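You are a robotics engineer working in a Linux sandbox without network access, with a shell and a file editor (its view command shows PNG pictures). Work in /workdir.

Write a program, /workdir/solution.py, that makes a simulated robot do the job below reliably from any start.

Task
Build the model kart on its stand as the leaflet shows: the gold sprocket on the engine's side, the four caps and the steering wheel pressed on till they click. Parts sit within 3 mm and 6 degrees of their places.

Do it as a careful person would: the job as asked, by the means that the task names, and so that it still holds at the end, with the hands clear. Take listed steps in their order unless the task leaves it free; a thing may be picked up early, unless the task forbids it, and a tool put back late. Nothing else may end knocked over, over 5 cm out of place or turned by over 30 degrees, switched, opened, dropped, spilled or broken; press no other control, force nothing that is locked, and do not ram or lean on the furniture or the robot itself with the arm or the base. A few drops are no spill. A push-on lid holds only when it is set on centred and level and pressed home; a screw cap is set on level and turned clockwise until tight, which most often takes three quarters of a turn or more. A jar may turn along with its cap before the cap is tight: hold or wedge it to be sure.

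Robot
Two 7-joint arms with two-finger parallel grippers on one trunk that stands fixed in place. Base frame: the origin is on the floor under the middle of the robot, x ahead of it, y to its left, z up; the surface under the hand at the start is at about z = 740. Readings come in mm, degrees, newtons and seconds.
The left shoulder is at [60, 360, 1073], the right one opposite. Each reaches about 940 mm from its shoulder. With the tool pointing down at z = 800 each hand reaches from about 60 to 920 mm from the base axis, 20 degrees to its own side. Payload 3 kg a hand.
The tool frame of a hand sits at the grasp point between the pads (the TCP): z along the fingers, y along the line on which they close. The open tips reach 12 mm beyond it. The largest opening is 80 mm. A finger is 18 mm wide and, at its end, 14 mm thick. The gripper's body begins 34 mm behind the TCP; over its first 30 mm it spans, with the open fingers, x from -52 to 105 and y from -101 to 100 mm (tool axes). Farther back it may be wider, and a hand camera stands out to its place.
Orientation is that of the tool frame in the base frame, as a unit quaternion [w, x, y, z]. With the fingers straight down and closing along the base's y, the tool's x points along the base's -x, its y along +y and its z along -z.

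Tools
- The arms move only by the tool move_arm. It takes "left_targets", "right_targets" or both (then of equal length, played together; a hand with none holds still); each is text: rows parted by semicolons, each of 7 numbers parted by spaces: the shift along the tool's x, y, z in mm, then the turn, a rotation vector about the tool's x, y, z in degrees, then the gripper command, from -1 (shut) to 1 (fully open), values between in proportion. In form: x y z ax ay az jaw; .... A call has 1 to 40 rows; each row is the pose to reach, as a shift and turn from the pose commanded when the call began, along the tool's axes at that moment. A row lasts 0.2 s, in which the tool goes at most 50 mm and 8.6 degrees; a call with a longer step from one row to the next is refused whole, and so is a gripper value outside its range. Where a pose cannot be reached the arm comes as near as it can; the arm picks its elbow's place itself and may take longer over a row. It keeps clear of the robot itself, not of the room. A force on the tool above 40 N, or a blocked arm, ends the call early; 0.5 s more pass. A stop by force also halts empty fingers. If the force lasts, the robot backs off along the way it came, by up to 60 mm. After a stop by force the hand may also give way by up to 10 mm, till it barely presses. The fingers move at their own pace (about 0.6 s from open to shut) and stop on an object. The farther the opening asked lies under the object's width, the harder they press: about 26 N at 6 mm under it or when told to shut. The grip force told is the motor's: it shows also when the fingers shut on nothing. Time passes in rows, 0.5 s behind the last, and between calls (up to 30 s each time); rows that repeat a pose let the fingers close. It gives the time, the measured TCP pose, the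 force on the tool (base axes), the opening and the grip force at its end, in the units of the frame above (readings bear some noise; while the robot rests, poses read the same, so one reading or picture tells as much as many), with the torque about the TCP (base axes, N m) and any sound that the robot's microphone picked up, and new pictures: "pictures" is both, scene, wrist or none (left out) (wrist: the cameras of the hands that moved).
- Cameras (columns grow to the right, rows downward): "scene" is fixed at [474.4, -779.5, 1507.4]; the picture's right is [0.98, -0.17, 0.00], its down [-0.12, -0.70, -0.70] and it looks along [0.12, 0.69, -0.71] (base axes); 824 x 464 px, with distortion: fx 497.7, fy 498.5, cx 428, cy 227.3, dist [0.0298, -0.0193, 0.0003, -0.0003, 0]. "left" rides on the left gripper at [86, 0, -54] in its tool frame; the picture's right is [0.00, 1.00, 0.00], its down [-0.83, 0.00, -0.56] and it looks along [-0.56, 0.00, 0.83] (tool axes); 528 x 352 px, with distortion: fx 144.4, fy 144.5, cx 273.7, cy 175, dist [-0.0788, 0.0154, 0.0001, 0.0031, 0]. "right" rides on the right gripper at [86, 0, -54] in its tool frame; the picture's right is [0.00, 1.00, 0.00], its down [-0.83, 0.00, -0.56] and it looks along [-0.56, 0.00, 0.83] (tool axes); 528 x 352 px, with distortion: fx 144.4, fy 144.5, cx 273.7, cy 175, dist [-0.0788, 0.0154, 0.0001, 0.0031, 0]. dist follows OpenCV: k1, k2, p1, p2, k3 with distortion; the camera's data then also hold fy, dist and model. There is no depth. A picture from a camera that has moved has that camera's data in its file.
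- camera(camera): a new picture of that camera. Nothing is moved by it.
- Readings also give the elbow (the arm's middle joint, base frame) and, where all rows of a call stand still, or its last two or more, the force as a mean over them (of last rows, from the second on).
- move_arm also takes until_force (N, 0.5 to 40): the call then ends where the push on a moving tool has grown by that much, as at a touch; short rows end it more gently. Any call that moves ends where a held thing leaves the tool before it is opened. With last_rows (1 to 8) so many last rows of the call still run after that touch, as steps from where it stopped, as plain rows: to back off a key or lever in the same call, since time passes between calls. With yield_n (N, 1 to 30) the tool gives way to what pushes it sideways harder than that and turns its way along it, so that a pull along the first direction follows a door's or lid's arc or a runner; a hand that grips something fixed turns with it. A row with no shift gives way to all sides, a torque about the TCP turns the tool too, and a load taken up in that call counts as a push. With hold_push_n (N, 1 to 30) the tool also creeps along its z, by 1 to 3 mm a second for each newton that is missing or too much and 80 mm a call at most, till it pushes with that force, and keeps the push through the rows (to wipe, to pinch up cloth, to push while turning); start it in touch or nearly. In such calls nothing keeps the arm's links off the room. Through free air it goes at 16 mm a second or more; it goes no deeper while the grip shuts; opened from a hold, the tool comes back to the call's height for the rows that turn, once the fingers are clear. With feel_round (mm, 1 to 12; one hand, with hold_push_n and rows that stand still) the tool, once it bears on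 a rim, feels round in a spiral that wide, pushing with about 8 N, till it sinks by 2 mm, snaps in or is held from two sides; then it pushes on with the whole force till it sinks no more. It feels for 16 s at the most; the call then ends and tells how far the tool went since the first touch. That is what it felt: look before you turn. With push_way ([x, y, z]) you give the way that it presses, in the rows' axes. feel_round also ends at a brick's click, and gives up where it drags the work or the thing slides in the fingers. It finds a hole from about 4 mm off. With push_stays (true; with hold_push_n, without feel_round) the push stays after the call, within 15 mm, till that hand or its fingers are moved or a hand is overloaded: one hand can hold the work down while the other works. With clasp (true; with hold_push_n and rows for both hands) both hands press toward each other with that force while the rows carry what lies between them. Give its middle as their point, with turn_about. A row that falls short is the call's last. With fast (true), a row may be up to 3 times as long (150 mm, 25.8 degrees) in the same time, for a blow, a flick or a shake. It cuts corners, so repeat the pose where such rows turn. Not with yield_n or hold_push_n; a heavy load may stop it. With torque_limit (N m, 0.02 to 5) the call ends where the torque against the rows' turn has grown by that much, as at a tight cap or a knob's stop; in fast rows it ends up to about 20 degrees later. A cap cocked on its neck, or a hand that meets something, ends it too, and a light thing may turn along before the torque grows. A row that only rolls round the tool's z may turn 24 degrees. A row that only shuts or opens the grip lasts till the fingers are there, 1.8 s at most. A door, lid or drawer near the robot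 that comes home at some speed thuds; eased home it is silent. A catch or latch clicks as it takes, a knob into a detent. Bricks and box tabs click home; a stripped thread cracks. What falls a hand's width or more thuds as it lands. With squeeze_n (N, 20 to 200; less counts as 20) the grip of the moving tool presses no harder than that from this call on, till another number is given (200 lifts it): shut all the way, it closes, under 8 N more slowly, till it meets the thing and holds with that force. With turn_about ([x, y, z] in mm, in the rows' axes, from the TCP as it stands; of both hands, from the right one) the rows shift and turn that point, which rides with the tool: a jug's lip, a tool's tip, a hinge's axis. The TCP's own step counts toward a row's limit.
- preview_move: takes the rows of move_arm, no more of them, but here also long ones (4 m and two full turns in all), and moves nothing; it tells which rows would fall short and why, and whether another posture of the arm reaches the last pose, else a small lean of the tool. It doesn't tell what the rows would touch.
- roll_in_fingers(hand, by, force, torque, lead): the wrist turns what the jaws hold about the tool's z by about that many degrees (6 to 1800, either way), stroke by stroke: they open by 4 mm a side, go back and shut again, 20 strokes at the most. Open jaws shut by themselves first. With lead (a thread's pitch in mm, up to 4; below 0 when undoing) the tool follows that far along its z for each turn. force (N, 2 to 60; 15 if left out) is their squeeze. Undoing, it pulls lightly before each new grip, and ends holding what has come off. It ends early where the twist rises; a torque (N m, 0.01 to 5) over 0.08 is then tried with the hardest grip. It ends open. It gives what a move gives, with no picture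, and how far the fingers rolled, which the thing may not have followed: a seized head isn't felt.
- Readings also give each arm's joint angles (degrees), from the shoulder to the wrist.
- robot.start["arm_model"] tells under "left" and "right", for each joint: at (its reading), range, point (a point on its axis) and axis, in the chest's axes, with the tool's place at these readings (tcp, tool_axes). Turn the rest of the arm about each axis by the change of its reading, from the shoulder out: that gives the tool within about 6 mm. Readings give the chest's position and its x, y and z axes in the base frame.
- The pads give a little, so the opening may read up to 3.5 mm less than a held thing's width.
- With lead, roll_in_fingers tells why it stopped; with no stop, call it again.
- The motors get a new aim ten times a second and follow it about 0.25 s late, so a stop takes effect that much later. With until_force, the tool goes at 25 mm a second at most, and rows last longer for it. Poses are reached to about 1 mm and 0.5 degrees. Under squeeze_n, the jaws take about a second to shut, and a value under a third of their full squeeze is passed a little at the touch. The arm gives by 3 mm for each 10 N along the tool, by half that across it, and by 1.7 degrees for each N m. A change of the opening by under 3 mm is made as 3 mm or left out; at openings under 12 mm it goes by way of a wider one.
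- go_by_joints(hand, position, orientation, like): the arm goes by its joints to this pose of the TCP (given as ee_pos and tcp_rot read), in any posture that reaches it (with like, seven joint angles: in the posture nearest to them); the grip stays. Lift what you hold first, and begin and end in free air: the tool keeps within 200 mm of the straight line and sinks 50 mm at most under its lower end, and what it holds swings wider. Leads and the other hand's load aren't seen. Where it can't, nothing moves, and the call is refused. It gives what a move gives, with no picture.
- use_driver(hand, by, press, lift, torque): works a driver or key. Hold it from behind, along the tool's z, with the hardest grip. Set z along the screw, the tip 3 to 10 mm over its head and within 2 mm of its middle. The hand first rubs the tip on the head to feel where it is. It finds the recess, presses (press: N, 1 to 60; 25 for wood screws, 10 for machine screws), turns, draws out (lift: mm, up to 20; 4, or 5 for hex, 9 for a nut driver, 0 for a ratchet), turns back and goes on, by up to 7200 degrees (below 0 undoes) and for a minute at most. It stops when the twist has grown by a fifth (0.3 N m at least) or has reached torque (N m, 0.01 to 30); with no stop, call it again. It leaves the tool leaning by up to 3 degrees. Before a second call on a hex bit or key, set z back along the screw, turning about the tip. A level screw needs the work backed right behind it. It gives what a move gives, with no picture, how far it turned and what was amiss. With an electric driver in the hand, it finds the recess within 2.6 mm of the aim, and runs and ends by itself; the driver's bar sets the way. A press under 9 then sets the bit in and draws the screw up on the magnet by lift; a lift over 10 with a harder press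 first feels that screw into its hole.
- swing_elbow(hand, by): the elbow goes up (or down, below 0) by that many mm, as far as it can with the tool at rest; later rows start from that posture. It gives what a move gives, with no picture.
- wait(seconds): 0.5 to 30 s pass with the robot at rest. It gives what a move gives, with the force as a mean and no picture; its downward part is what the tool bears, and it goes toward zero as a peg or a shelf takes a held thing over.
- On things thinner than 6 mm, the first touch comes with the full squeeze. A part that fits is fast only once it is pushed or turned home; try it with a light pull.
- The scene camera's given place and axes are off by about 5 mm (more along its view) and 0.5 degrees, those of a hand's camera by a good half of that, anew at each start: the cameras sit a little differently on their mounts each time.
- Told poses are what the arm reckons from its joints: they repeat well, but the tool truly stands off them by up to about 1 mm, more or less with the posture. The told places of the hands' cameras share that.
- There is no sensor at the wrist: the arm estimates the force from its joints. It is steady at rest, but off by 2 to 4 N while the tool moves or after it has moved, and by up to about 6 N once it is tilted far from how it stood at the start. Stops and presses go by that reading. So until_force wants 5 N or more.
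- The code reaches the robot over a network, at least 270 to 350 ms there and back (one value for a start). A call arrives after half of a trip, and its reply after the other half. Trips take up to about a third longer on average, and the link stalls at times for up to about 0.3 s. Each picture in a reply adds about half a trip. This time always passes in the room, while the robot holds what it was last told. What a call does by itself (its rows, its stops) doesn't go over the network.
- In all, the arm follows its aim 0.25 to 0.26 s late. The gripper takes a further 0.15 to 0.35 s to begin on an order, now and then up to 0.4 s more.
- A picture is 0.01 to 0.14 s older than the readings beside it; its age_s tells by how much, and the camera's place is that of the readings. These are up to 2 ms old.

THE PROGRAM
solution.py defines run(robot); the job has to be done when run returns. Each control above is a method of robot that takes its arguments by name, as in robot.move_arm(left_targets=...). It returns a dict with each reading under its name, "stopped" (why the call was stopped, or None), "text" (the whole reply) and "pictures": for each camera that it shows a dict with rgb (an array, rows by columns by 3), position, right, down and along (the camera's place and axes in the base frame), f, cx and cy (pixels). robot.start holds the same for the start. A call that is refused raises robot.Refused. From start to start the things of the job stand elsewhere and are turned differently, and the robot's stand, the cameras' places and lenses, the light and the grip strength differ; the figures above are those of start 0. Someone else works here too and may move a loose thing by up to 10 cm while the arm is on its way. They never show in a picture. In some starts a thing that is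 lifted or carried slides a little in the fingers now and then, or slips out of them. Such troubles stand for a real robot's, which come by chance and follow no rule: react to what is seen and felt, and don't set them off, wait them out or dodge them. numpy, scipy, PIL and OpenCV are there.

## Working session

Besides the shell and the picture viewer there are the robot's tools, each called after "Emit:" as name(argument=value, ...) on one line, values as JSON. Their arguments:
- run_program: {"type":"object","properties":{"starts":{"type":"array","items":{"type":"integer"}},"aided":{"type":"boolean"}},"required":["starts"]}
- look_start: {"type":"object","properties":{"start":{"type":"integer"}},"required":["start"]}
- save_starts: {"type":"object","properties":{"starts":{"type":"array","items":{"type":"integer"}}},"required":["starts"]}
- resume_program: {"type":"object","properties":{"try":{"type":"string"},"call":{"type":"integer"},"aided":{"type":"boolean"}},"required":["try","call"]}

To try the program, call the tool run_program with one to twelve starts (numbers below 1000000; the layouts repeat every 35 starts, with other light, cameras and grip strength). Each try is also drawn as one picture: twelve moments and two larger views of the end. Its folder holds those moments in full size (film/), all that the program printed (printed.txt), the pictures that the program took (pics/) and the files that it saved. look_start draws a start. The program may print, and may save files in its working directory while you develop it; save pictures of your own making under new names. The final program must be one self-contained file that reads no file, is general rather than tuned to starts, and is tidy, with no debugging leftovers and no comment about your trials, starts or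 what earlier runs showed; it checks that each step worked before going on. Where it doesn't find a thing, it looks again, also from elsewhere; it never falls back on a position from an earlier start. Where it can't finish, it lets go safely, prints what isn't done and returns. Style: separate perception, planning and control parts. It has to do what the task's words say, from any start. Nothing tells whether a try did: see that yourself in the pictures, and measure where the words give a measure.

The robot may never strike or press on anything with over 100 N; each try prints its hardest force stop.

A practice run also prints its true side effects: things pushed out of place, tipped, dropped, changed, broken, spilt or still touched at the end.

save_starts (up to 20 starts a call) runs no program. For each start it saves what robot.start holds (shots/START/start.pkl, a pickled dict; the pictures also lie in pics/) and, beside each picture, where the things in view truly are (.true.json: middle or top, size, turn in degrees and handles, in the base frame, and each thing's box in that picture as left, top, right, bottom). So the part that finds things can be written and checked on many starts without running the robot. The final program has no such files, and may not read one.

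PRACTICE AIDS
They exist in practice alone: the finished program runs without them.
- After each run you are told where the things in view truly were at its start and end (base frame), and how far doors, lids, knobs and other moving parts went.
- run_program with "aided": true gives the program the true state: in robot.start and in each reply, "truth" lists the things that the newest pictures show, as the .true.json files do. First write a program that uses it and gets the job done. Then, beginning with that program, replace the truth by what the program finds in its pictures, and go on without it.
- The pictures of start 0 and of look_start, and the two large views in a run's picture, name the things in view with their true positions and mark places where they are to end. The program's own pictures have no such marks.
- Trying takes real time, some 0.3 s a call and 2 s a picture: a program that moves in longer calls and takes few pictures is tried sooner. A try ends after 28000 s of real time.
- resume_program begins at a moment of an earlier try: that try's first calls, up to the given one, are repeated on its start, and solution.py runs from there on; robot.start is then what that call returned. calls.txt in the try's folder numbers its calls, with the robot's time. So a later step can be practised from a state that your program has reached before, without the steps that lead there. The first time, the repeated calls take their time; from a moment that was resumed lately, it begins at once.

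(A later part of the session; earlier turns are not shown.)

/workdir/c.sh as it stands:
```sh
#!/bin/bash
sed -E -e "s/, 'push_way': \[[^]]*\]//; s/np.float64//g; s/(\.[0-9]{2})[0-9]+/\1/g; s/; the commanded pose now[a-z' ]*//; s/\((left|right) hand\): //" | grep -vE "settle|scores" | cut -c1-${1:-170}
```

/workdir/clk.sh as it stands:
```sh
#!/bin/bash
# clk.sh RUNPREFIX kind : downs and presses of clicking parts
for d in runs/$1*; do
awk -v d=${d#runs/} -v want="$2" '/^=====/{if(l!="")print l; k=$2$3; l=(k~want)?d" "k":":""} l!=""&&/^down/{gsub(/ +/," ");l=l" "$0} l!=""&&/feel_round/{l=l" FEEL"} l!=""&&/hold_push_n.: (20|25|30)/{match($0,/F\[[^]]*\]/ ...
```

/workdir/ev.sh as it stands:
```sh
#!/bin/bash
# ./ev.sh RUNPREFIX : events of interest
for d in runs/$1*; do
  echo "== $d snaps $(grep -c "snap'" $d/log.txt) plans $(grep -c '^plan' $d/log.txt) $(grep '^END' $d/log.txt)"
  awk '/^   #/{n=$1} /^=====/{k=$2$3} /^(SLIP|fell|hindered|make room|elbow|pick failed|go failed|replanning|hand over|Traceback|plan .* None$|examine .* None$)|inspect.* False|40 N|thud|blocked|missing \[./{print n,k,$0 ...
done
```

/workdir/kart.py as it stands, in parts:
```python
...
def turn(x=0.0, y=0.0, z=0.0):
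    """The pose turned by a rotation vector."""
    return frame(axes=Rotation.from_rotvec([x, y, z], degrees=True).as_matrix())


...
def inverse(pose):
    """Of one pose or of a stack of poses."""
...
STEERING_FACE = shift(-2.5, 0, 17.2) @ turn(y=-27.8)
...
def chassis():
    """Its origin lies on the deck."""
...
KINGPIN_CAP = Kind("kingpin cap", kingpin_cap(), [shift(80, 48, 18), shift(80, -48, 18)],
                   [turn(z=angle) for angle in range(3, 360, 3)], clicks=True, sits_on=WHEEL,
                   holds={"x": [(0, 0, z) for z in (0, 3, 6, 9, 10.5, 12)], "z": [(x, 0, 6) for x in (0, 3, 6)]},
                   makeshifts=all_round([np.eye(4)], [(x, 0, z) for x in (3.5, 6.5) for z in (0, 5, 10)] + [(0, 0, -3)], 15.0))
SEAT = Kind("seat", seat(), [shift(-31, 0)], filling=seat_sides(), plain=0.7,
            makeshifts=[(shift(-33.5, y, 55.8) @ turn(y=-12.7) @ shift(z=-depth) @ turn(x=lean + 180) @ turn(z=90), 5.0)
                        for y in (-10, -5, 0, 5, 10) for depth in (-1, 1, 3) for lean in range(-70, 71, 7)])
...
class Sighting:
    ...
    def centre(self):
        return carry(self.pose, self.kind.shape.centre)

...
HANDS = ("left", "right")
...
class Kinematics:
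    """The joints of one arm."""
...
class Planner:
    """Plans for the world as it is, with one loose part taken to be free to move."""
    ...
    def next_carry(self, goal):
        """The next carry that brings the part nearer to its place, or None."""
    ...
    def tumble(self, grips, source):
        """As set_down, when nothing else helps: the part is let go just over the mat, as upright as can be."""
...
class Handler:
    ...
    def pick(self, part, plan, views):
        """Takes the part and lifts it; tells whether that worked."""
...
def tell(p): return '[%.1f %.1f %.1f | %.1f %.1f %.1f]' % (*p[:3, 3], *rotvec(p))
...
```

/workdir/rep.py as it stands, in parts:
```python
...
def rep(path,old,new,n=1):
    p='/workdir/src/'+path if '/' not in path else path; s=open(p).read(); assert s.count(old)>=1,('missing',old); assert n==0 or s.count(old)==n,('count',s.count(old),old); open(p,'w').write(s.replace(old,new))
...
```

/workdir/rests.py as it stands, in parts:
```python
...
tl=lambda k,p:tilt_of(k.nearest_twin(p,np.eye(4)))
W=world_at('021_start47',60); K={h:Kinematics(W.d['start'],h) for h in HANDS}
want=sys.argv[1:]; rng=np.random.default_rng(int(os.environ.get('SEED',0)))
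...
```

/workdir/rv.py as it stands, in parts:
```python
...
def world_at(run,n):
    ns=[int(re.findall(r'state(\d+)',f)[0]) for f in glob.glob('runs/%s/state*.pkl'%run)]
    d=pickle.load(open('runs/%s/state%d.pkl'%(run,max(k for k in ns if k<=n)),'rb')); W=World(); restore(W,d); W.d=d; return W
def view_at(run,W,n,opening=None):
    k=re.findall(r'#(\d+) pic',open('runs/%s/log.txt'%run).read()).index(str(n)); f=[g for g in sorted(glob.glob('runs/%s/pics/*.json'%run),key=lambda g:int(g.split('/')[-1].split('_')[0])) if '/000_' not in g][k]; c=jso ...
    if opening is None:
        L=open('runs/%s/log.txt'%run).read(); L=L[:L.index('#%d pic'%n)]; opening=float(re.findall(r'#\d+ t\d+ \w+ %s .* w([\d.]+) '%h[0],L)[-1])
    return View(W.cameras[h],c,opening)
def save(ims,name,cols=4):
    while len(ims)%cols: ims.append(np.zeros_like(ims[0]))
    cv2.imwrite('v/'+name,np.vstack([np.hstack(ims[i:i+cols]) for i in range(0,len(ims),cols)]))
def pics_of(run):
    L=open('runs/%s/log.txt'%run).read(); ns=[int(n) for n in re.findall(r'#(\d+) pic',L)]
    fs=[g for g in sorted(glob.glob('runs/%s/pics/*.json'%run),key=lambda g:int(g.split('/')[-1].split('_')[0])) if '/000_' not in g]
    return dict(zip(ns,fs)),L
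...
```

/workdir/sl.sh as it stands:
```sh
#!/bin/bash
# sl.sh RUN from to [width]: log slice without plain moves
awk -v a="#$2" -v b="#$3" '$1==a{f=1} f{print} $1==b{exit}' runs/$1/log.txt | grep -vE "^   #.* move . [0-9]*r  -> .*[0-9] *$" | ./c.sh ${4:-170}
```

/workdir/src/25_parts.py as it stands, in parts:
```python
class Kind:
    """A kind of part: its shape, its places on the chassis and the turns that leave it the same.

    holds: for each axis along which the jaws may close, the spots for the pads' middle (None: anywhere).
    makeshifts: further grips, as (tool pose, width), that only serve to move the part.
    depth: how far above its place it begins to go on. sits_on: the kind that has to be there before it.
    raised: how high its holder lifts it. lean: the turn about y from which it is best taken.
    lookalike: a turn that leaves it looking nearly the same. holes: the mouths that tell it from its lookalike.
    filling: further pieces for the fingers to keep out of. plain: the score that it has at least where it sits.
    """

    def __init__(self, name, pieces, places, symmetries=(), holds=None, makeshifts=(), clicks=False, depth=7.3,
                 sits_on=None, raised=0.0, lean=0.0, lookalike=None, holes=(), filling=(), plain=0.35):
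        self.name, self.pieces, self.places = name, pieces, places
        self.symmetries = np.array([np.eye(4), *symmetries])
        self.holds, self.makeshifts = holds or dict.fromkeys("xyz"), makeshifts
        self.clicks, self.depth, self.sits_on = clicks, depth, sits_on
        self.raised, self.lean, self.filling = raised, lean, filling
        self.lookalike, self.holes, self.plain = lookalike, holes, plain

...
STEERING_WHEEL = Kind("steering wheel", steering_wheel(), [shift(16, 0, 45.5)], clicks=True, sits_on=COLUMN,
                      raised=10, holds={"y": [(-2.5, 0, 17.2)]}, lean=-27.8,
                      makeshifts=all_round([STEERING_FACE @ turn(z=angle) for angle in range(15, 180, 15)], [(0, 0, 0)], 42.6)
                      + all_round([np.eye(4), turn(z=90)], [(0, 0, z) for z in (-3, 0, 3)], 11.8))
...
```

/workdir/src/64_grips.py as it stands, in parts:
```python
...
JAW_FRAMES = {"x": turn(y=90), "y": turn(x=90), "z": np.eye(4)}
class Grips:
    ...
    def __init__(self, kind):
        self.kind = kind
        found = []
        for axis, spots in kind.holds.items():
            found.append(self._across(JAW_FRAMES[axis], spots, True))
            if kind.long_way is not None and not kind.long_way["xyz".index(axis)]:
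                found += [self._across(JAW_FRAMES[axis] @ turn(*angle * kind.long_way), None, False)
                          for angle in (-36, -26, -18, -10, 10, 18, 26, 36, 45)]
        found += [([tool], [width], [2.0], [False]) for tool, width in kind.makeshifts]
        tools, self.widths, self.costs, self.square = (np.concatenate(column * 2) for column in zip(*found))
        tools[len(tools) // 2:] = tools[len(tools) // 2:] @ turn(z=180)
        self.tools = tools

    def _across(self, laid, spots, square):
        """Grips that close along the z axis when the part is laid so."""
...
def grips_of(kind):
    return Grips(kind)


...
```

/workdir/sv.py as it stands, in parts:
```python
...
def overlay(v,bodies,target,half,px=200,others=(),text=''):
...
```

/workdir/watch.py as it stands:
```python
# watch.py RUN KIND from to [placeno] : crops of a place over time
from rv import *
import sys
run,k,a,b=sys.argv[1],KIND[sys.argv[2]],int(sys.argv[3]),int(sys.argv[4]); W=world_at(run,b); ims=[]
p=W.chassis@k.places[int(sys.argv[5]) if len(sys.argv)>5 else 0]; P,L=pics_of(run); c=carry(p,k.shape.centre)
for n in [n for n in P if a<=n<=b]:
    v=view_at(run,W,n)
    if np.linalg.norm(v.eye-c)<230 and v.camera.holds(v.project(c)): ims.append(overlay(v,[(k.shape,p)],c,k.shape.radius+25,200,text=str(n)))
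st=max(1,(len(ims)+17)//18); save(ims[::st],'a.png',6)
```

```bash
cd /workdir; export OMP_NUM_THREADS=1 OPENBLAS_NUM_THREADS=1; python - <<'EOF'
from rep import *
rep('src/25_parts.py','''    raised: how high its holder lifts it. lean: the turn about y from which it is best taken.
''','''    raised: how high its holder lifts it. lean: the turn about y from which it is best taken.
    flats: the turns about that leaning axis which bring flat sides between the pads.
''')
rep('src/25_parts.py','lean=0.0, lookalike=None','lean=0.0, flats=(0,), lookalike=None')
rep('src/25_parts.py','self.raised, self.lean, self.filling = raised, lean, filling','self.raised, self.lean, self.flats, self.filling = raised, lean, flats, filling')
rep('src/25_parts.py','lean=-27.8,\n','lean=-27.8, flats=(-12, 12),\n')
rep('src/25_parts.py','for angle in range(15, 180, 15)], [(0, 0, 0)], 42.6)','for angle in range(0, 180, 15)], [(0, 0, 0)], 42.3)')
rep('src/64_grips.py','''            found.append(self._across(JAW_FRAMES[axis], spots, True))
''','''            found += [self._across(JAW_FRAMES[axis] @ turn(*angle * turn(y=kind.lean)[:3, 2]), spots, True) for angle in kind.flats]
''')
EOF
./build.sh; cat > t.py <<'EOF'
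from rv import *
g=grips_of(STEERING_WHEEL); print(g.square.sum(), np.unique(g.widths[g.square].round(1)), np.unique(g.costs[g.square].round(1)))
for run in ('021_start45','021_start41','021_start46','021_start47','021_start36','021_start57'):
    P,L=pics_of(run); S=L[L.index('===== steering wheel'):]; n=int(re.findall(r'#(\d+) ',S)[0]); W=world_at(run,n); K={h:Kinematics(W.d['start'],h) for h in HANDS}
    p=[p for p in W.loose if p.kind is STEERING_WHEEL][0]; c=Planner(W,K,p).next_carry(W.chassis@STEERING_WHEEL.places[0])
    print(run,p.centre.round(),c.pick.hand,c.final,round(c.cost,1),tell(inverse(STEERING_FACE)@inverse(c.put.pose)@c.put.tool))
EOF
python t.py; python lint.py
```

```text
192 [42.8 42.9] [1.3 2.7 2.8]
021_start45 [ 424. -259.  775.] right True 3.1 [0.0 0.0 3.4 | 179.0 -18.8 -0.0]
021_start41 [ 524. -313.  775.] right True 2.9 [0.0 0.0 3.4 | -179.0 18.8 0.0]
021_start46 [ 473. -209.  775.] right True 3.0 [0.0 0.0 3.4 | 179.0 -18.8 -0.0]
021_start47 [ 471. -410.  773.] right True 3.0 [0.0 0.0 3.4 | 179.0 -18.8 -0.0]
021_start36 [ 525. -211.  773.] right True 3.1 [0.0 0.0 3.4 | 179.0 -18.8 -0.0]
021_start57 [ 522. -209.  774.] right True 3.2 [0.0 0.0 3.4 | -179.0 18.8 0.0]
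unused globals []
unused methods [] unused attrs []
unknown attrs ['append', 'values']
unused local _refined ['swing']
lines 2739 long [1401, 2711]
```

```bash
cd /workdir; grep -n "_refined" -A16 src/45_search.py | sed -n '/def _refined/,$p' | head -22; awk 'length>132{print FILENAME": "FNR": "length}' src/*.py | while read l; do f=${l%%:*}; n=$(echo $l | cut -d: -f2); sed -n "${n// /}p" $f | grep -q '#dev$' || echo $l; done
./build.sh
```

```text
306:    def _refined(self, poses):
307-        gallery, looks, shape = self.gallery, self.looks, self.kind.shape
308-        swing = min(14, 400 / shape.radius)
309-        for size, count in ((1, 40), (0.8, 40), (0.7, 30), (0.5, 20), (0.4, 20), (0.3, 14), (0.2, 14), (0.15, 14)):
310-            centres = carry(poses, shape.centre)
311-            steps = self.random.normal(size=(len(poses), 20, 6)) * size * (self.random.random((len(poses), 20, 6)) < 0.5)
312-            steps[:, 0] = 0
313-            turns = np.einsum("nij,nkj->nki", poses[:, :3, :3], steps[..., 3:] * self._swings())
314-            tried = turns_about(turns.reshape(-1, 3), np.repeat(centres, 20, axis=0), 3.5 * steps[..., :3].reshape(-1, 3))
315-            tried = tried @ np.repeat(poses, 20, axis=0)
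316-            scores = gallery.likeness(looks, tried, np.repeat(gallery.nearest(centres, 5), 20, axis=0))
317-            scores = (scores - self._oddness(tried)).reshape(-1, 20)
318-            order = np.argsort(-scores.max(1) - 0.1 * (poses[:, 2, 2] > 0.9))[:count]
319-            poses, scores = tried.reshape(-1, 20, 4, 4)[order, scores.argmax(1)[order]], scores.max(1)[order]
320-        return poses, scores
321-
322-    def _swings(self):
src/50_world.py: 113: 139
src/90_builder.py: 94: 137
```

Emit:
run_program(starts=[83,84,86,87,89,90,93,78,94], aided=true)

```text
start 83: the program ran to its end; ended at 1273 s after 631 calls; force stops 0; side effects: none; picture: runs/024_start83/film.png
truly, at the start (base frame, mm): kart rear axle middle [743.0, 135.0, 770.0], turned -90.0 degrees; kart front wheel middle [748.0, -246.0, 768.0], turned 127.0 degrees; side pod middle [512.0, 82.0, 751.0], turned 91.0 degrees; kart front wheel middle [817.0, -153.0, 768.0], turned -155.0 degrees; side pod middle [555.0, -158.0, 761.0], turned -90.0 degrees; kart seat middle [811.0, 227.0, 779.0], turned -90.0 degrees; kart engine middle [751.0, 237.0, 772.0], turned -131.0 degrees; kart radiator middle [607.0, 212.0, 775.0], turned -69.0 degrees; kart silencer middle [633.0, 410.0, 748.0], turned -137.0 degrees; steering column middle [758.0, -367.0, 776.0], turned -123.0 degrees; kart fuel tank middle [802.0, -325.0, 766.0], turned -25.0 degrees; number panel middle [668.0, -355.0, 777.0], turned -104.0 degrees; nose cone middle [580.0, -481.0, 761.0], turned 176.0 degrees; kart rear bumper middle [715.0, 305.0, 764.0], turned -99.0 degrees; axle cap middle [668.0, 364.0, 752.0], turned 66.0 degrees; kingpin cap middle [764.0, -174.0, 756.0], turned -9.0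 degrees
truly, at the end (base frame, mm): kart rear axle middle [695.0, 15.0, 781.0], turned -90.0 degrees; kart front wheel middle [757.0, -146.0, 779.0], turned -90.0 degrees; side pod middle [622.0, -63.0, 779.0], turned 90.0 degrees; kart front wheel middle [634.0, -146.0, 779.0], turned 90.0 degrees; side pod middle [769.0, -64.0, 779.0], turned -90.0 degrees; kart seat middle [696.0, -30.0, 797.0], turned -90.0 degrees; kart engine middle [655.0, -31.0, 790.0], turned -90.0 degrees; kart radiator middle [737.0, -32.0, 793.0], turned 90.0 degrees; kart silencer middle [696.0, 44.0, 784.0], turned 90.0 degrees; steering column middle [695.0, -86.0, 794.0], turned -90.0 degrees; kart fuel tank middle [695.0, -119.0, 784.0], turned 89.0 degrees; number panel middle [695.0, -152.0, 795.0], turned -91.0 degrees; nose cone middle [695.0, -191.0, 779.0], turned -90.0 degrees; kart rear bumper middle [696.0, 68.0, 782.0], turned 90.0 degrees; axle cap middle [742.0, 15.0, 792.0], turned 90.0 degrees; kingpin cap middle [647.0, -146.0, 793.0], turned -146.0 degrees
The kart is built.

start 84: the program ran to its end; ended at 1044 s after 516 calls; force stops 0; side effects: none; picture: runs/024_start84/film.png
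truly, at the start (base frame, mm): kart rear axle middle [643.0, 235.0, 770.0], turned -90.0 degrees; kart front wheel middle [714.0, -130.0, 768.0], turned -74.0 degrees; side pod middle [456.0, 118.0, 761.0], turned -90.0 degrees; kart front wheel middle [613.0, -185.0, 769.0], turned -90.0 degrees; side pod middle [456.0, -58.0, 761.0], turned -90.0 degrees; kart seat middle [749.0, 166.0, 779.0], turned 160.0 degrees; kart engine middle [633.0, 302.0, 772.0], turned -109.0 degrees; kart radiator middle [654.0, 447.0, 775.0], turned -21.0 degrees; kart silencer middle [433.0, 436.0, 766.0], turned -143.0 degrees; steering column middle [614.0, -247.0, 776.0], turned -36.0 degrees; kart fuel tank middle [692.0, -211.0, 766.0], turned -103.0 degrees; number panel middle [555.0, -263.0, 777.0], turned -90.0 degrees; nose cone middle [465.0, -338.0, 761.0], turned -95.0 degrees; kart rear bumper middle [774.0, 417.0, 762.0], turned 106.0 degrees; axle cap middle [445.0, 340.0, 756.0], turned -173.0 degrees; kingpin cap middle [654.0, -112.0, 756.0], turned -12.0 degrees
truly, at the end (base frame, mm): kart rear axle middle [595.0, 116.0, 781.0], turned -90.0 degrees; kart front wheel middle [533.0, -46.0, 779.0], turned 90.0 degrees; side pod middle [521.0, 38.0, 779.0], turned 90.0 degrees; kart front wheel middle [656.0, -46.0, 779.0], turned -90.0 degrees; side pod middle [669.0, 38.0, 779.0], turned -90.0 degrees; kart seat middle [595.0, 71.0, 797.0], turned -90.0 degrees; kart engine middle [555.0, 70.0, 790.0], turned -90.0 degrees; kart radiator middle [636.0, 68.0, 793.0], turned -90.0 degrees; kart silencer middle [595.0, 144.0, 784.0], turned 90.0 degrees; steering column middle [595.0, 15.0, 794.0], turned -90.0 degrees; kart fuel tank middle [595.0, -19.0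, 784.0], turned -90.0 degrees; number panel middle [595.0, -52.0, 795.0], turned -90.0 degrees; nose cone middle [595.0, -90.0, 779.0], turned -90.0 degrees; kart rear bumper middle [596.0, 168.0, 782.0], turned -90.0 degrees; axle cap middle [549.0, 115.0, 792.0], turned 90.0 degrees; kingpin cap middle [643.0, -46.0, 793.0], turned -13.0 degrees
The kart is built.

start 86: the program ran to its end; ended at 1020 s after 497 calls; force stops 0; side effects: none; picture: runs/024_start86/film.png
truly, at the start (base frame, mm): kart rear axle middle [743.0, 235.0, 770.0], turned -90.0 degrees; kart front wheel middle [800.0, -185.0, 769.0], turned -90.0 degrees; side pod middle [556.0, 118.0, 761.0], turned -90.0 degrees; kart front wheel middle [733.0, -178.0, 768.0], turned 65.0 degrees; side pod middle [555.0, -58.0, 761.0], turned -90.0 degrees; kart seat middle [883.0, 325.0, 770.0], turned 23.0 degrees; kart engine middle [708.0, 324.0, 772.0], turned -28.0 degrees; kart radiator middle [795.0, 461.0, 765.0], turned -87.0 degrees; kart silencer middle [659.0, 326.0, 766.0], turned 0.0 degrees; steering column middle [740.0, -335.0, 776.0], turned -23.0 degrees; kart fuel tank middle [801.0, -299.0, 766.0], turned 85.0 degrees; number panel middle [641.0, -281.0, 777.0], turned -6.0 degrees; nose cone middle [571.0, -366.0, 761.0], turned -103.0 degrees; kart rear bumper middle [745.0, 415.0, 764.0], turned -90.0 degrees; axle cap middle [582.0, 417.0, 756.0], turned 102.0 degrees; kingpin cap middle [785.0, -112.0, 756.0], turned -95.0 degrees
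truly, at the end (base frame, mm): kart rear axle middle [696.0, 114.0, 781.0], turned -90.0 degrees; kart front wheel middle [634.0, -47.0, 779.0], turned 90.0 degrees; side pod middle [622.0, 36.0, 779.0], turned 90.0 degrees; kart front wheel middle [757.0, -47.0, 779.0], turned -90.0 degrees; side pod middle [769.0, 37.0, 779.0], turned -90.0 degrees; kart seat middle [696.0, 69.0, 797.0], turned -90.0 degrees; kart engine middle [655.0, 68.0, 790.0], turned -90.0 degrees; kart radiator middle [736.0, 67.0, 793.0], turned 90.0 degrees; kart silencer middle [695.0, 144.0, 784.0], turned -90.0 degrees; steering column middle [696.0, 14.0, 794.0], turned -90.0 degrees; kart fuel tank middle [696.0, -20.0, 784.0], turned 90.0 degrees; number panel middle [695.0, -53.0, 795.0], turned -89.0 degrees; nose cone middle [695.0, -92.0, 779.0], turned -90.0 degrees; kart rear bumper middle [696.0, 167.0, 782.0], turned 91.0 degrees; axle cap middle [741.0, 114.0, 792.0], turned -90.0 degrees; kingpin cap middle [744.0, -47.0, 793.0], turned -169.0 degrees
The kart is built.

start 87: the program ran to its end; ended at 940 s after 482 calls; force stops 0; side effects: none; picture: runs/024_start87/film.png
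truly, at the start (base frame, mm): kart rear axle middle [643.0, 285.0, 770.0], turned -90.0 degrees; kart front wheel middle [699.0, -233.0, 768.0], turned -40.0 degrees; side pod middle [413.0, 112.0, 751.0], turned -95.0 degrees; kart front wheel middle [650.0, -122.0, 768.0], turned -21.0 degrees; side pod middle [456.0, -8.0, 761.0], turned -90.0 degrees; kart seat middle [736.0, 377.0, 779.0], turned 112.0 degrees; kart engine middle [645.0, 397.0, 772.0], turned -65.0 degrees; kart radiator middle [415.0, 437.0, 765.0], turned 102.0 degrees; kart silencer middle [467.0, 492.0, 766.0], turned 96.0 degrees; steering column middle [621.0, -198.0, 776.0], turned 47.0 degrees; kart fuel tank middle [717.0, -31.0, 766.0], turned -101.0 degrees; number panel middle [555.0, -213.0, 777.0], turned -90.0 degrees; nose cone middle [732.0, -306.0, 761.0], turned -79.0 degrees; kart rear bumper middle [645.0, 465.0, 764.0], turned -90.0 degrees; axle cap middle [583.0, 365.0, 756.0], turned -43.0 degrees; kingpin cap middle [529.0, -128.0, 756.0], turned -90.0 degrees
truly, at the end (base frame, mm): kart rear axle middle [595.0, 165.0, 781.0], turned -90.0 degrees; kart front wheel middle [533.0, 4.0, 779.0], turned 90.0 degrees; side pod middle [522.0, 87.0, 779.0], turned 90.0 degrees; kart front wheel middle [656.0, 3.0, 779.0], turned -90.0 degrees; side pod middle [668.0, 86.0, 779.0], turned -91.0 degrees; kart seat middle [595.0, 120.0, 797.0], turned -90.0 degrees; kart engine middle [555.0, 119.0, 790.0], turned -91.0 degrees; kart radiator middle [636.0, 118.0, 793.0], turned 90.0 degrees; kart silencer middle [595.0, 194.0, 784.0], turned 91.0 degrees; steering column middle [595.0, 63.0, 794.0], turned -90.0 degrees; kart fuel tank middle [595.0, 31.0, 784.0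], turned 91.0 degrees; number panel middle [595.0, -3.0, 795.0], turned -90.0 degrees; nose cone middle [594.0, -41.0, 779.0], turned -90.0 degrees; kart rear bumper middle [596.0, 217.0, 782.0], turned 90.0 degrees; axle cap middle [641.0, 165.0, 792.0], turned -90.0 degrees; kingpin cap middle [547.0, 4.0, 793.0], turned -150.0 degrees
The kart is built.

start 89: the program ran to its end; ended at 1381 s after 659 calls; force stops 0; side effects: none; picture: runs/024_start89/film.png
truly, at the start (base frame, mm): kart rear axle middle [793.0, 85.0, 770.0], turned -90.0 degrees; kart front wheel middle [795.0, -285.0, 768.0], turned 8.0 degrees; side pod middle [605.0, -32.0, 761.0], turned -90.0 degrees; kart front wheel middle [772.0, -353.0, 768.0], turned -19.0 degrees; side pod middle [605.0, -208.0, 761.0], turned -90.0 degrees; kart seat middle [876.0, -30.0, 779.0], turned -130.0 degrees; kart engine middle [775.0, 141.0, 772.0], turned 112.0 degrees; kart radiator middle [779.0, 260.0, 775.0], turned -28.0 degrees; kart silencer middle [667.0, 159.0, 766.0], turned 101.0 degrees; steering column middle [815.0, -437.0, 776.0], turned 132.0 degrees; kart fuel tank middle [874.0, -422.0, 766.0], turned 41.0 degrees; number panel middle [676.0, -445.0, 777.0], turned -77.0 degrees; nose cone middle [854.0, -558.0, 758.0], turned 46.0 degrees; kart rear bumper middle [643.0, 264.0, 764.0], turned 90.0 degrees; axle cap middle [676.0, 206.0, 756.0], turned -109.0 degrees; kingpin cap middle [724.0, -384.0, 756.0], turned 130.0 degrees
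truly, at the end (base frame, mm): kart rear axle middle [744.0, -36.0, 781.0], turned -90.0 degrees; kart front wheel middle [684.0, -196.0, 779.0], turned 90.0 degrees; side pod middle [672.0, -114.0, 779.0], turned 90.0 degrees; kart front wheel middle [807.0, -196.0, 779.0], turned -90.0 degrees; side pod middle [819.0, -113.0, 779.0], turned -90.0 degrees; kart seat middle [876.0, -31.0, 779.0], turned -130.0 degrees; kart engine middle [705.0, -82.0, 790.0], turned -90.0 degrees; kart radiator middle [786.0, -82.0, 793.0], turned -90.0 degrees; kart silencer middle [745.0, -7.0, 784.0], turned -90.0 degrees; steering column middle [745.0, -137.0, 794.0], turned -90.0 degrees; kart fuel tank middle [746.0, -169.0, 784.0], turned 90.0 degrees; number panel middle [745.0, -203.0, 795.0], turned -90.0 degrees; nose cone middle [745.0, -241.0, 779.0], turned -90.0 degrees; kart rear bumper middle [745.0, 17.0, 782.0], turned 90.0 degrees; axle cap middle [699.0, -36.0, 792.0], turned -90.0 degrees; kingpin cap middle [793.0, -196.0, 793.0], turned -64.0 degrees
Not fitted: seat

start 90: the program ran to its end; ended at 1156 s after 558 calls; force stops 0; side effects: none; picture: runs/024_start90/film.png
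truly, at the start (base frame, mm): kart rear axle middle [793.0, 85.0, 770.0], turned -90.0 degrees; kart front wheel middle [878.0, -343.0, 768.0], turned -4.0 degrees; side pod middle [605.0, -32.0, 761.0], turned -90.0 degrees; kart front wheel middle [775.0, -310.0, 768.0], turned 54.0 degrees; side pod middle [605.0, -208.0, 761.0], turned -90.0 degrees; kart seat middle [936.0, 173.0, 773.0], turned 43.0 degrees; kart engine middle [808.0, 136.0, 772.0], turned 5.0 degrees; kart radiator middle [607.0, 245.0, 775.0], turned -170.0 degrees; kart silencer middle [626.0, 316.0, 756.0], turned 66.0 degrees; steering column middle [761.0, -417.0, 776.0], turned -98.0 degrees; kart fuel tank middle [857.0, -449.0, 766.0], turned 156.0 degrees; number panel middle [715.0, -454.0, 777.0], turned 179.0 degrees; nose cone middle [871.0, -531.0, 761.0], turned -90.0 degrees; kart rear bumper middle [922.0, 268.0, 762.0], turned -75.0 degrees; axle cap middle [564.0, 47.0, 746.0], turned -63.0 degrees; kingpin cap middle [829.0, -235.0, 756.0], turned -40.0 degrees
truly, at the end (base frame, mm): kart rear axle middle [745.0, -35.0, 781.0], turned -90.0 degrees; kart front wheel middle [683.0, -197.0, 779.0], turned 90.0 degrees; side pod middle [671.0, -113.0, 779.0], turned 90.0 degrees; kart front wheel middle [806.0, -197.0, 779.0], turned -90.0 degrees; side pod middle [818.0, -114.0, 779.0], turned -90.0 degrees; kart seat middle [745.0, -80.0, 797.0], turned -90.0 degrees; kart engine middle [705.0, -82.0, 790.0], turned -91.0 degrees; kart radiator middle [786.0, -83.0, 793.0], turned 90.0 degrees; kart silencer middle [744.0, -6.0, 784.0], turned -90.0 degrees; steering column middle [745.0, -137.0, 794.0], turned -90.0 degrees; kart fuel tank middle [744.0, -170.0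, 784.0], turned 90.0 degrees; number panel middle [745.0, -203.0, 795.0], turned -90.0 degrees; nose cone middle [744.0, -242.0, 779.0], turned -90.0 degrees; kart rear bumper middle [745.0, 17.0, 782.0], turned -90.0 degrees; axle cap middle [699.0, -36.0, 792.0], turned -90.0 degrees; kingpin cap middle [697.0, -197.0, 793.0], turned -126.0 degrees
The kart is built.

start 93: the program ran to its end; ended at 1007 s after 495 calls; force stops 0; side effects: none; picture: runs/024_start93/film.png
truly, at the start (base frame, mm): kart rear axle middle [593.0, 285.0, 770.0], turned -90.0 degrees; kart front wheel middle [678.0, -151.0, 768.0], turned -75.0 degrees; side pod middle [406.0, 168.0, 761.0], turned -90.0 degrees; kart front wheel middle [575.0, -139.0, 768.0], turned -81.0 degrees; side pod middle [405.0, -8.0, 761.0], turned -90.0 degrees; kart seat middle [661.0, 377.0, 779.0], turned -90.0 degrees; kart engine middle [606.0, 385.0, 772.0], turned -66.0 degrees; kart radiator middle [425.0, 544.0, 753.0], turned -166.0 degrees; kart silencer middle [431.0, 441.0, 766.0], turned -150.0 degrees; steering column middle [597.0, -285.0, 776.0], turned 52.0 degrees; kart fuel tank middle [539.0, -188.0, 766.0], turned 73.0 degrees; number panel middle [493.0, -242.0, 777.0], turned 177.0 degrees; nose cone middle [550.0, -367.0, 752.0], turned -107.0 degrees; kart rear bumper middle [692.0, 446.0, 764.0], turned 94.0 degrees; axle cap middle [363.0, 263.0, 747.0], turned 105.0 degrees; kingpin cap middle [686.0, -233.0, 756.0], turned -128.0 degrees
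truly, at the end (base frame, mm): kart rear axle middle [545.0, 164.0, 781.0], turned -90.0 degrees; kart front wheel middle [606.0, 3.0, 779.0], turned -90.0 degrees; side pod middle [471.0, 87.0, 779.0], turned 90.0 degrees; kart front wheel middle [483.0, 3.0, 779.0], turned 90.0 degrees; side pod middle [619.0, 87.0, 779.0], turned -90.0 degrees; kart seat middle [545.0, 119.0, 797.0], turned -90.0 degrees; kart engine middle [505.0, 118.0, 790.0], turned -90.0 degrees; kart radiator middle [586.0, 117.0, 793.0], turned -90.0 degrees; kart silencer middle [546.0, 193.0, 784.0], turned 90.0 degrees; steering column middle [545.0, 63.0, 794.0], turned -90.0 degrees; kart fuel tank middle [544.0, 30.0, 784.0], turned 89.0 degrees; number panel middle [545.0, -3.0, 795.0], turned -90.0 degrees; nose cone middle [544.0, -41.0, 779.0], turned -90.0 degrees; kart rear bumper middle [545.0, 218.0, 782.0], turned 90.0 degrees; axle cap middle [591.0, 164.0, 792.0], turned 91.0 degrees; kingpin cap middle [593.0, 3.0, 793.0], turned 36.0 degrees
The kart is built.

start 78: the program ran to its end; ended at 1115 s after 520 calls; force stops 0; side effects: none; picture: runs/024_start78/film.png
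truly, at the start (base frame, mm): kart rear axle middle [793.0, 85.0, 770.0], turned -90.0 degrees; kart front wheel middle [850.0, -335.0, 769.0], turned -90.0 degrees; side pod middle [567.0, 131.0, 753.0], turned -98.0 degrees; kart front wheel middle [874.0, -261.0, 768.0], turned -122.0 degrees; side pod middle [606.0, -208.0, 761.0], turned -90.0 degrees; kart seat middle [861.0, 177.0, 779.0], turned -90.0 degrees; kart engine middle [771.0, 149.0, 772.0], turned 86.0 degrees; kart radiator middle [655.0, 332.0, 747.0], turned -100.0 degrees; kart silencer middle [690.0, 203.0, 766.0], turned 141.0 degrees; steering column middle [817.0, -410.0, 776.0], turned 60.0 degrees; kart fuel tank middle [869.0, -399.0, 766.0], turned 171.0 degrees; number panel middle [733.0, -418.0, 777.0], turned -29.0 degrees; nose cone middle [722.0, -555.0, 759.0], turned 29.0 degrees; kart rear bumper middle [768.0, 297.0, 764.0], turned 73.0 degrees; axle cap middle [563.0, -173.0, 747.0], turned -93.0 degrees; kingpin cap middle [808.0, -268.0, 756.0], turned -49.0 degrees
truly, at the end (base frame, mm): kart rear axle middle [744.0, -35.0, 781.0], turned -90.0 degrees; kart front wheel middle [806.0, -196.0, 779.0], turned -91.0 degrees; side pod middle [671.0, -114.0, 779.0], turned 90.0 degrees; kart front wheel middle [683.0, -197.0, 779.0], turned 90.0 degrees; side pod middle [818.0, -113.0, 779.0], turned -90.0 degrees; kart seat middle [744.0, -80.0, 797.0], turned -89.0 degrees; kart engine middle [705.0, -82.0, 790.0], turned -90.0 degrees; kart radiator middle [785.0, -82.0, 793.0], turned -90.0 degrees; kart silencer middle [744.0, -7.0, 784.0], turned 90.0 degrees; steering column middle [744.0, -137.0, 794.0], turned -90.0 degrees; kart fuel tank middle [745.0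, -170.0, 784.0], turned 90.0 degrees; number panel middle [745.0, -203.0, 795.0], turned -90.0 degrees; nose cone middle [745.0, -241.0, 779.0], turned -90.0 degrees; kart rear bumper middle [744.0, 18.0, 782.0], turned -90.0 degrees; axle cap middle [791.0, -35.0, 792.0], turned 90.0 degrees; kingpin cap middle [697.0, -196.0, 793.0], turned 102.0 degrees
The kart is built.

start 94: the program ran to its end; ended at 1315 s after 634 calls; force stops 0; side effects: none; picture: runs/024_start94/film.png
truly, at the start (base frame, mm): kart rear axle middle [743.0, 185.0, 770.0], turned -90.0 degrees; kart front wheel middle [788.0, -262.0, 768.0], turned -134.0 degrees; side pod middle [556.0, 68.0, 761.0], turned -90.0 degrees; kart front wheel middle [713.0, -235.0, 769.0], turned -90.0 degrees; side pod middle [555.0, -108.0, 761.0], turned -90.0 degrees; kart seat middle [856.0, -55.0, 779.0], turned 112.0 degrees; kart engine middle [704.0, 301.0, 772.0], turned -118.0 degrees; kart radiator middle [564.0, 399.0, 775.0], turned 117.0 degrees; kart silencer middle [659.0, 276.0, 766.0], turned 0.0 degrees; steering column middle [711.0, -347.0, 776.0], turned -23.0 degrees; kart fuel tank middle [820.0, -171.0, 766.0], turned -18.0 degrees; number panel middle [662.0, -292.0, 777.0], turned -16.0 degrees; nose cone middle [788.0, -421.0, 761.0], turned 160.0 degrees; kart rear bumper middle [745.0, 365.0, 764.0], turned -90.0 degrees; axle cap middle [563.0, 268.0, 756.0], turned 24.0 degrees; kingpin cap middle [629.0, -228.0, 756.0], turned -90.0 degrees
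truly, at the end (base frame, mm): kart rear axle middle [695.0, 64.0, 781.0], turned -90.0 degrees; kart front wheel middle [633.0, -97.0, 779.0], turned 89.0 degrees; side pod middle [621.0, -14.0, 779.0], turned 90.0 degrees; kart front wheel middle [756.0, -96.0, 779.0], turned -86.0 degrees; side pod middle [769.0, -14.0, 779.0], turned -90.0 degrees; kart seat middle [695.0, 19.0, 797.0], turned -90.0 degrees; kart engine middle [655.0, 18.0, 790.0], turned -90.0 degrees; kart radiator middle [736.0, 17.0, 793.0], turned 90.0 degrees; kart silencer middle [695.0, 93.0, 784.0], turned 90.0 degrees; steering column middle [695.0, -37.0, 794.0], turned -90.0 degrees; kart fuel tank middle [695.0, -70.0, 784.0], turned -90.0 degrees; number panel middle [695.0, -103.0, 795.0], turned -90.0 degrees; nose cone middle [694.0, -141.0, 779.0], turned -90.0 degrees; kart rear bumper middle [695.0, 117.0, 782.0], turned 90.0 degrees; axle cap middle [741.0, 64.0, 792.0], turned 91.0 degrees; kingpin cap middle [743.0, -97.0, 793.0], turned -59.0 degrees
The kart is built.
```

```bash
cd /workdir; cp solution.py v/sol024.py; ./ev.sh 024 100 60 | grep -vE "elbow|fueltank inspect|missing \[\]"; ./clk.sh 024 "steeringwheel" | cut -c1-120; ./clk.sh 024 cap | grep -E "PF.*PF|FEEL" | cut -c1-150
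```

```text
== runs/024_start78 snaps 5 plans 21 END real 1038 cpu 103
#212 seat SLIP
#251 radiator regrasp l F 4.8
== runs/024_start83 snaps 5 plans 27 END real 1175 cpu 140
#79 axlecap regrasp l F 2.8
#117 axlecap regrasp l F 2.2
#219 kingpincap regrasp r F 5.1
#313 engine SLIP
#313 engine fell
#324 engine regrasp l F 4.8
#345 engine regrasp l F 5.4
#414 silencer regrasp l F 7.9
#549 rearbumper SLIP
#549 rearbumper fell
== runs/024_start84 snaps 5 plans 21 END real 979 cpu 98
#169 kingpincap SLIP
#412 numberpanel SLIP
== runs/024_start86 snaps 5 plans 20 END real 982 cpu 91
#195 kingpincap SLIP
== runs/024_start87 snaps 5 plans 19 END real 907 cpu 92
#264 engine inspect engine 1 [-0.2 -0.1 3.7 | -4.3 0.4 -0.5] 0.92 False
#318 steeringcolumn go failed right (119.07, 0.30) [ 148.   -41.6 -123.9  119.2  -49.1   46.8   -5.3
== runs/024_start89 snaps 5 plans 29 END real 1287 cpu 184
#203 seat plan seat None
#360 nosecone inspect nose cone 1 [-0.7 0.1 -0.3 | -0.3 -7.1 -0.1] 1.45 False
#465 seat plan seat None
#465 seat make room side pod 34
#488 seat plan seat None
#488 seat make room rear bumper 35
#510 seat plan seat None
#564 seat plan seat None
#564 seat make room rear bumper 35
#586 seat plan seat None
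#586 seat make room side pod 34
#608 seat plan seat None
== runs/024_start90 snaps 5 plans 23 END real 1071 cpu 107
#103 axlecap regrasp r F 10.8
#213 kingpincap SLIP
#249 seat regrasp l F 9.8
#258 seat go failed left (98.37, 76.61) [ 24.5  72.8 -13.   29.4   5.1 100.6  -8.4]
#458 numberpanel SLIP
#458 numberpanel fell
== runs/024_start93 snaps 5 plans 20 END real 970 cpu 93
#367 nosecone regrasp r F 8.1
== runs/024_start94 snaps 5 plans 27 END real 1262 cpu 156
#179 kingpincap plan kingpin cap None
#179 kingpincap make room fuel tank 46
#204 kingpincap plan kingpin cap None
#208 seat regrasp r F 3.7
#213 seat pick failed 4.8 5.57
#223 seat regrasp r F 6.6
#254 seat SLIP
#542 kingpincap examine kingpin cap None
#546 kingpincap plan kingpin cap None
#546 kingpincap make room nose cone 22
#571 kingpincap regrasp r F 8.3
02478 steeringwheel: [-0.7 0.6 2.1] PF[1.0, -2.0, 20.0] SNAP
02483 steeringwheel: [-0.6 -0.4 2.3] PF[-1.6, -1.1, 19.5] SNAP
02484 steeringwheel: [-0.2 0. 2. ] PF[-6.3, -1.9, 18.9] SNAP
02486 steeringwheel: [-0.7 0.8 1.9] PF[-3.9, -3.2, 19.7] SNAP
02487 steeringwheel: [-0.7 -0.2 2.3] PF[-3.1, -3.3, 18.3] SNAP
02489 steeringwheel: [-0.7 0.8 2.1] PF[-2.8, -2.7, 17.8] SNAP
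02490 steeringwheel: [-0.2 1. 2.3] PF[-2.1, -3.0, 20.0] SNAP
02493 steeringwheel: [-0.2 -0.1 2.6] PF[-3.8, -5.1, 21.3] SNAP
02494 steeringwheel: [-0.9 0.5 1.8] PF[-5.9, -2.4, 19.9] SNAP
02493 axlecap: [ 0.4 -0.1 1.7] PF[-4.1, 3.8, 20.4] PF[-3.1, 3.4, 24.4] PF[-4.6, 4.3, 30.0] PF[-5.3, 2.3, 19.8] SNAP
```

```bash
cd /workdir; ./sl.sh 024_start94 168 206 150 | grep -vE "pic |^confirm|^reach|^grip|^in hand" | head -30; echo ...; ./sl.sh 024_start94 538 625 150 | grep -E "^(==|exam|plan|make|inspect|down)"; ./sl.sh 024_start93 70 130 | grep -B3 -A10 "hold_push_n': 25" | cut -c1-130 | grep -v "pic "; grep -E "^plan axle" runs/024_start93/log.txt | cut -c1-200
```

```text
   #168 t337 move r 7r {'until_force': 10.5} -> [743.1, -97.3, 812.4] F[-1.2, -1.2, 1.7] w13.8  
chassis [-0.2 0.1 -0.8 | 0.2 0.2 0.0] 0.61 3570
aim [-0.4 0.1 12.6 | -0.3 0.4 0.0]
   #170 t339 move r 2r {'until_force': 7.0} -> [743.0, -96.9, 809.7] F[-0.3, 0.1, 0.5] w13.8  
   #171 t343 move r 17r {'until_force': 7.0} -> [743.9, -96.7, 802.1] F[-1.7, -1.1, 2.3] w13.8 row 13 TOUCH
down [-0.2  0.8  1.8]
   #172 t346 move r 12r {'hold_push_n': 20} -> [743.6, -96.5, 800.5] F[-12.3, -4.3, 20.7] w13.8  {'heard': 'snap'}
   #173 t348 move r 5r {'hold_push_n': 4} -> [743.6, -96.5, 800.6] F[-4.0, -0.9, 5.1] w13.8  
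== checkpoint 175 fitted 6 real 398 cpu 44 MB 344
===== kingpin cap
examine kingpin cap (1.54, array([1.5, 3.6]), 'at 776.9 -115.8 755.6 yaw 21 tilt 4')
plan kingpin cap None
make room fuel tank 46
examine fuel tank (1.51, array([0.2, 1.6]), 'at 819.9 -170.9 764.9 yaw -19 tilt 1 TRUE  tank [ 0.1 -0.1  1.1] yaw -18.0 tilt 0')
   #186 t385 move r 8r {'until_force': 7.0} -> [820.1, -171.8, 768.6] F[-1.7, 0.9, 1.7] w39.6  
   #188 t389 move r 5r {'until_force': 14.0} -> [819.5, -172.2, 784.3] F[-1.1, 0.0, -0.3] w25.8  
   #191 t392 move r 3r {'until_force': 14.0} -> [820.2, -172.1, 813.7] F[-2.0, 0.3, 0.3] w25.8  
   #193 t398 move r 7r {'until_force': 7.0} -> [619.4, -196.7, 774.1] F[-1.2, -0.9, 2.0] w25.8  
   #194 t400 move r 7r {'until_force': 7.0} -> [618.9, -196.8, 769.2] F[-0.6, 0.0, 2.2] w25.8  
examine kingpin cap (0.95, array([1.7, 3.6]), 'at 776.7 -116.1 757.3 yaw -167 tilt 0')
examine kingpin cap (1.23, array([0.8, 1.1]), 'at 777.1 -115.7 756.7 yaw -165 tilt 0')
plan kingpin cap None
===== seat
...
examine kingpin cap None
examine kingpin cap (1.24, array([1.1, 4.7]), 'at 776.9 -115.8 755.7 yaw -165 tilt 5')
plan kingpin cap None
make room nose cone 22
examine nose cone (1.5, array([1.6, 0.1]), 'at 696.2 -140.4 779.1 yaw -90 tilt 0 TRUE  cone [-0.2 -0.6 -0.1] yaw -90.0 tilt 0')
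examine kingpin cap (1.01, array([1.7, 4.7]), 'at 776.7 -116.3 757.3 yaw -177 tilt 0')
examine kingpin cap (1.3, array([1. , 0.1]), 'at 777.2 -115.8 756.7 yaw -162 tilt 0')
plan kingpin cap ('right', False, False, 8.3, 15.0, 29.0, 29.0, '[781.8 -120.4 763.9 | 166.4 -68.7 -0.0]', '[6.5 0.0 13.4 | 180.0 0.0 0.0]')
examine kingpin cap (1.54, array([2.1, 3. ]), 'at 560.1 -75.2 755.4 yaw 19 tilt 3')
plan kingpin cap ('right', True, False, 3.0, 15.07, 29.07, 26.07, '[560.4 -75.0 764.6 | 47.9 -170.8 1.3]', '[0.0 0.0 15.4 | 127.3 -127.3 -0.0]')
down [-0.5  0.5  0.6]
== checkpoint 604 fitted 18 real 1205 cpu 148 MB 344
===== nose cone
examine nose cone (1.71, array([1.7, 0.3]), 'at 634.6 -286.7 761.3 yaw 30 tilt 0 TRUE  cone [ 0.4 -1.3 -0.3] yaw 30.0 tilt 0')
plan nose cone ('right', True, False, 2.6, 32.30, 46.30, 39.30, '[650.1 -313.4 774.6 | -148.5 85.6 19.6]', '[5.7 -30.8 24.9 | -119.3 119.3 15.7]')
down [ 0.2  0.5 -0.4]
inspect nose cone 1 [-0.1 0.0 -0.1 | 0.1 0.2 0.3] 1.33 True at 694.5 -140.5 779.5 yaw -90 tilt 0 TRUE  cone [-0.5 -0.5 -0.5] yaw -90.0 tilt 0
== checkpoint 624 fitted 19 real 1240 cpu 151 MB 344
   #110 t219 move l 17r {'until_force': 7.0} -> [509.1, 164.2, 800.6] F[1.3, -0.2, 1.2] w29.5 row 11 TOUCH
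down [ 0.4 -0.1  1.7]
   #111 t223 move l 12r {'hold_push_n': 20} -> [509.3, 164.1, 800.2] F[-4.1, 3.8, 20.4] w29.5  
   #112 t226 move l 12r {'hold_push_n': 25} -> [509.4, 164.1, 800.1] F[-3.1, 3.4, 24.4] w29.5  
   #113 t229 move l 12r {'hold_push_n': 30} -> [509.8, 163.9, 798.4] F[-4.6, 4.3, 30.0] w29.5  
   #114 t231 move l 5r {'hold_push_n': 4} -> [509.4, 164.0, 798.3] F[1.0, 0.3, 6.0] w29.5  
   #119 t240 move l 7r {'until_force': 7.0} -> [499.2, 164.1, 821.5] F[0.3, -0.6, 0.9] w0.0  
   #120 t243 move l 18r {'until_force': 7.0} -> [498.6, 164.1, 812.5] F[-0.1, -0.9, 1.9] w0.0 row 14 TOUCH
   #121 t246 move l 12r {'hold_push_n': 20} -> [498.6, 164.0, 811.5] F[-5.3, 2.3, 19.8] w0.0  {'heard': 'snap'}
   #122 t248 move l 5r {'hold_push_n': 4} -> [498.6, 164.0, 811.6] F[-0.8, -0.4, 5.7] w0.0  
   #123 t250 move l 4r  -> [498.6, 164.5, 837.3] F[1.7, -0.3, -0.3] w0.0  {'heard': 'pop'}
== checkpoint 123 fitted 3 real 303 cpu 35 MB 352
===== front wheel
plan axle cap ('left', True, False, 2.8, 30.000911815601285, 44.000911815601285, 41.000911815601285, '[359.1 261.4 754.2 | 177.1 23.2 -11.6]', '[0.0 4.6 14.9 | -123.4 123.4 8.1]')
plan axle cap ('left', True, False, 3.5, 30.001111665580538, 38.00111166558054, 41.00111166558054, '[358.5 117.7 754.2 | -175.2 32.8 11.5]', '[0.0 -9.6 14.9 | 123.4 123.4 -8.1]')
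```

```bash
cd /workdir; export OMP_NUM_THREADS=1 OPENBLAS_NUM_THREADS=1; cat > t.py <<'EOF'
from rv import *
ims=[]
for run,k,n0,n1 in (('024_start89',SEAT,195,204),('024_start94',KINGPIN_CAP,172,180)):
    W=world_at(run,n1+60); P,L=pics_of(run); p=[p for p in W.loose if p.kind is k]; print([q.centre.round() for q in p]); p=p[0]
    for n in [n for n in P if n0<n<=n1][-2:]:
        ims.append(overlay(view_at(run,W,n),[q.body for q in W.loose if np.linalg.norm(q.centre-p.centre)<100],p.centre,90,400,text=str(n)))
save(ims,'a.png',4)
EOF
python t.py
```

```text
[array([877., -31., 777.])]
[array([ 777., -116.,  757.])]
```

View /workdir/v/a.png

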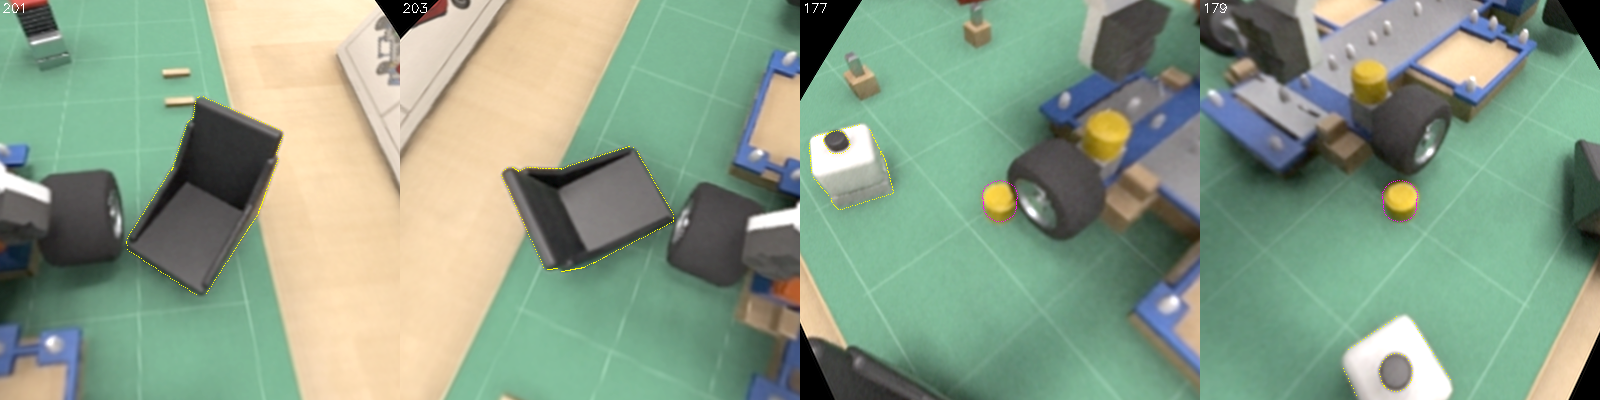

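```bash
cd /workdir; export OMP_NUM_THREADS=1 OPENBLAS_NUM_THREADS=1; grep -oh "'heard': '[^']*'" runs/*/log.txt | sort | uniq -c; grep -l "pop" runs/*/log.txt; grep -B3 "'pop" runs/0{1,2}*/log.txt | grep -v start93 | cut -c1-170 | head -20; python watch.py 024_start93 "axle cap" 100 495 0; cp v/a.png v/b.png; python watch.py 024_start93 "axle cap" 100 495 1; python - <<'EOF'
import cv2,numpy as np
a,b=cv2.imread('/workdir/v/a.png'),cv2.imread('/workdir/v/b.png'); cv2.imwrite('/workdir/v/a.png',np.vstack([b[:400],a[:400]]))
EOF
```

```text
      1 'heard': 'pop'
    171 'heard': 'snap'
runs/024_start93/log.txt
```

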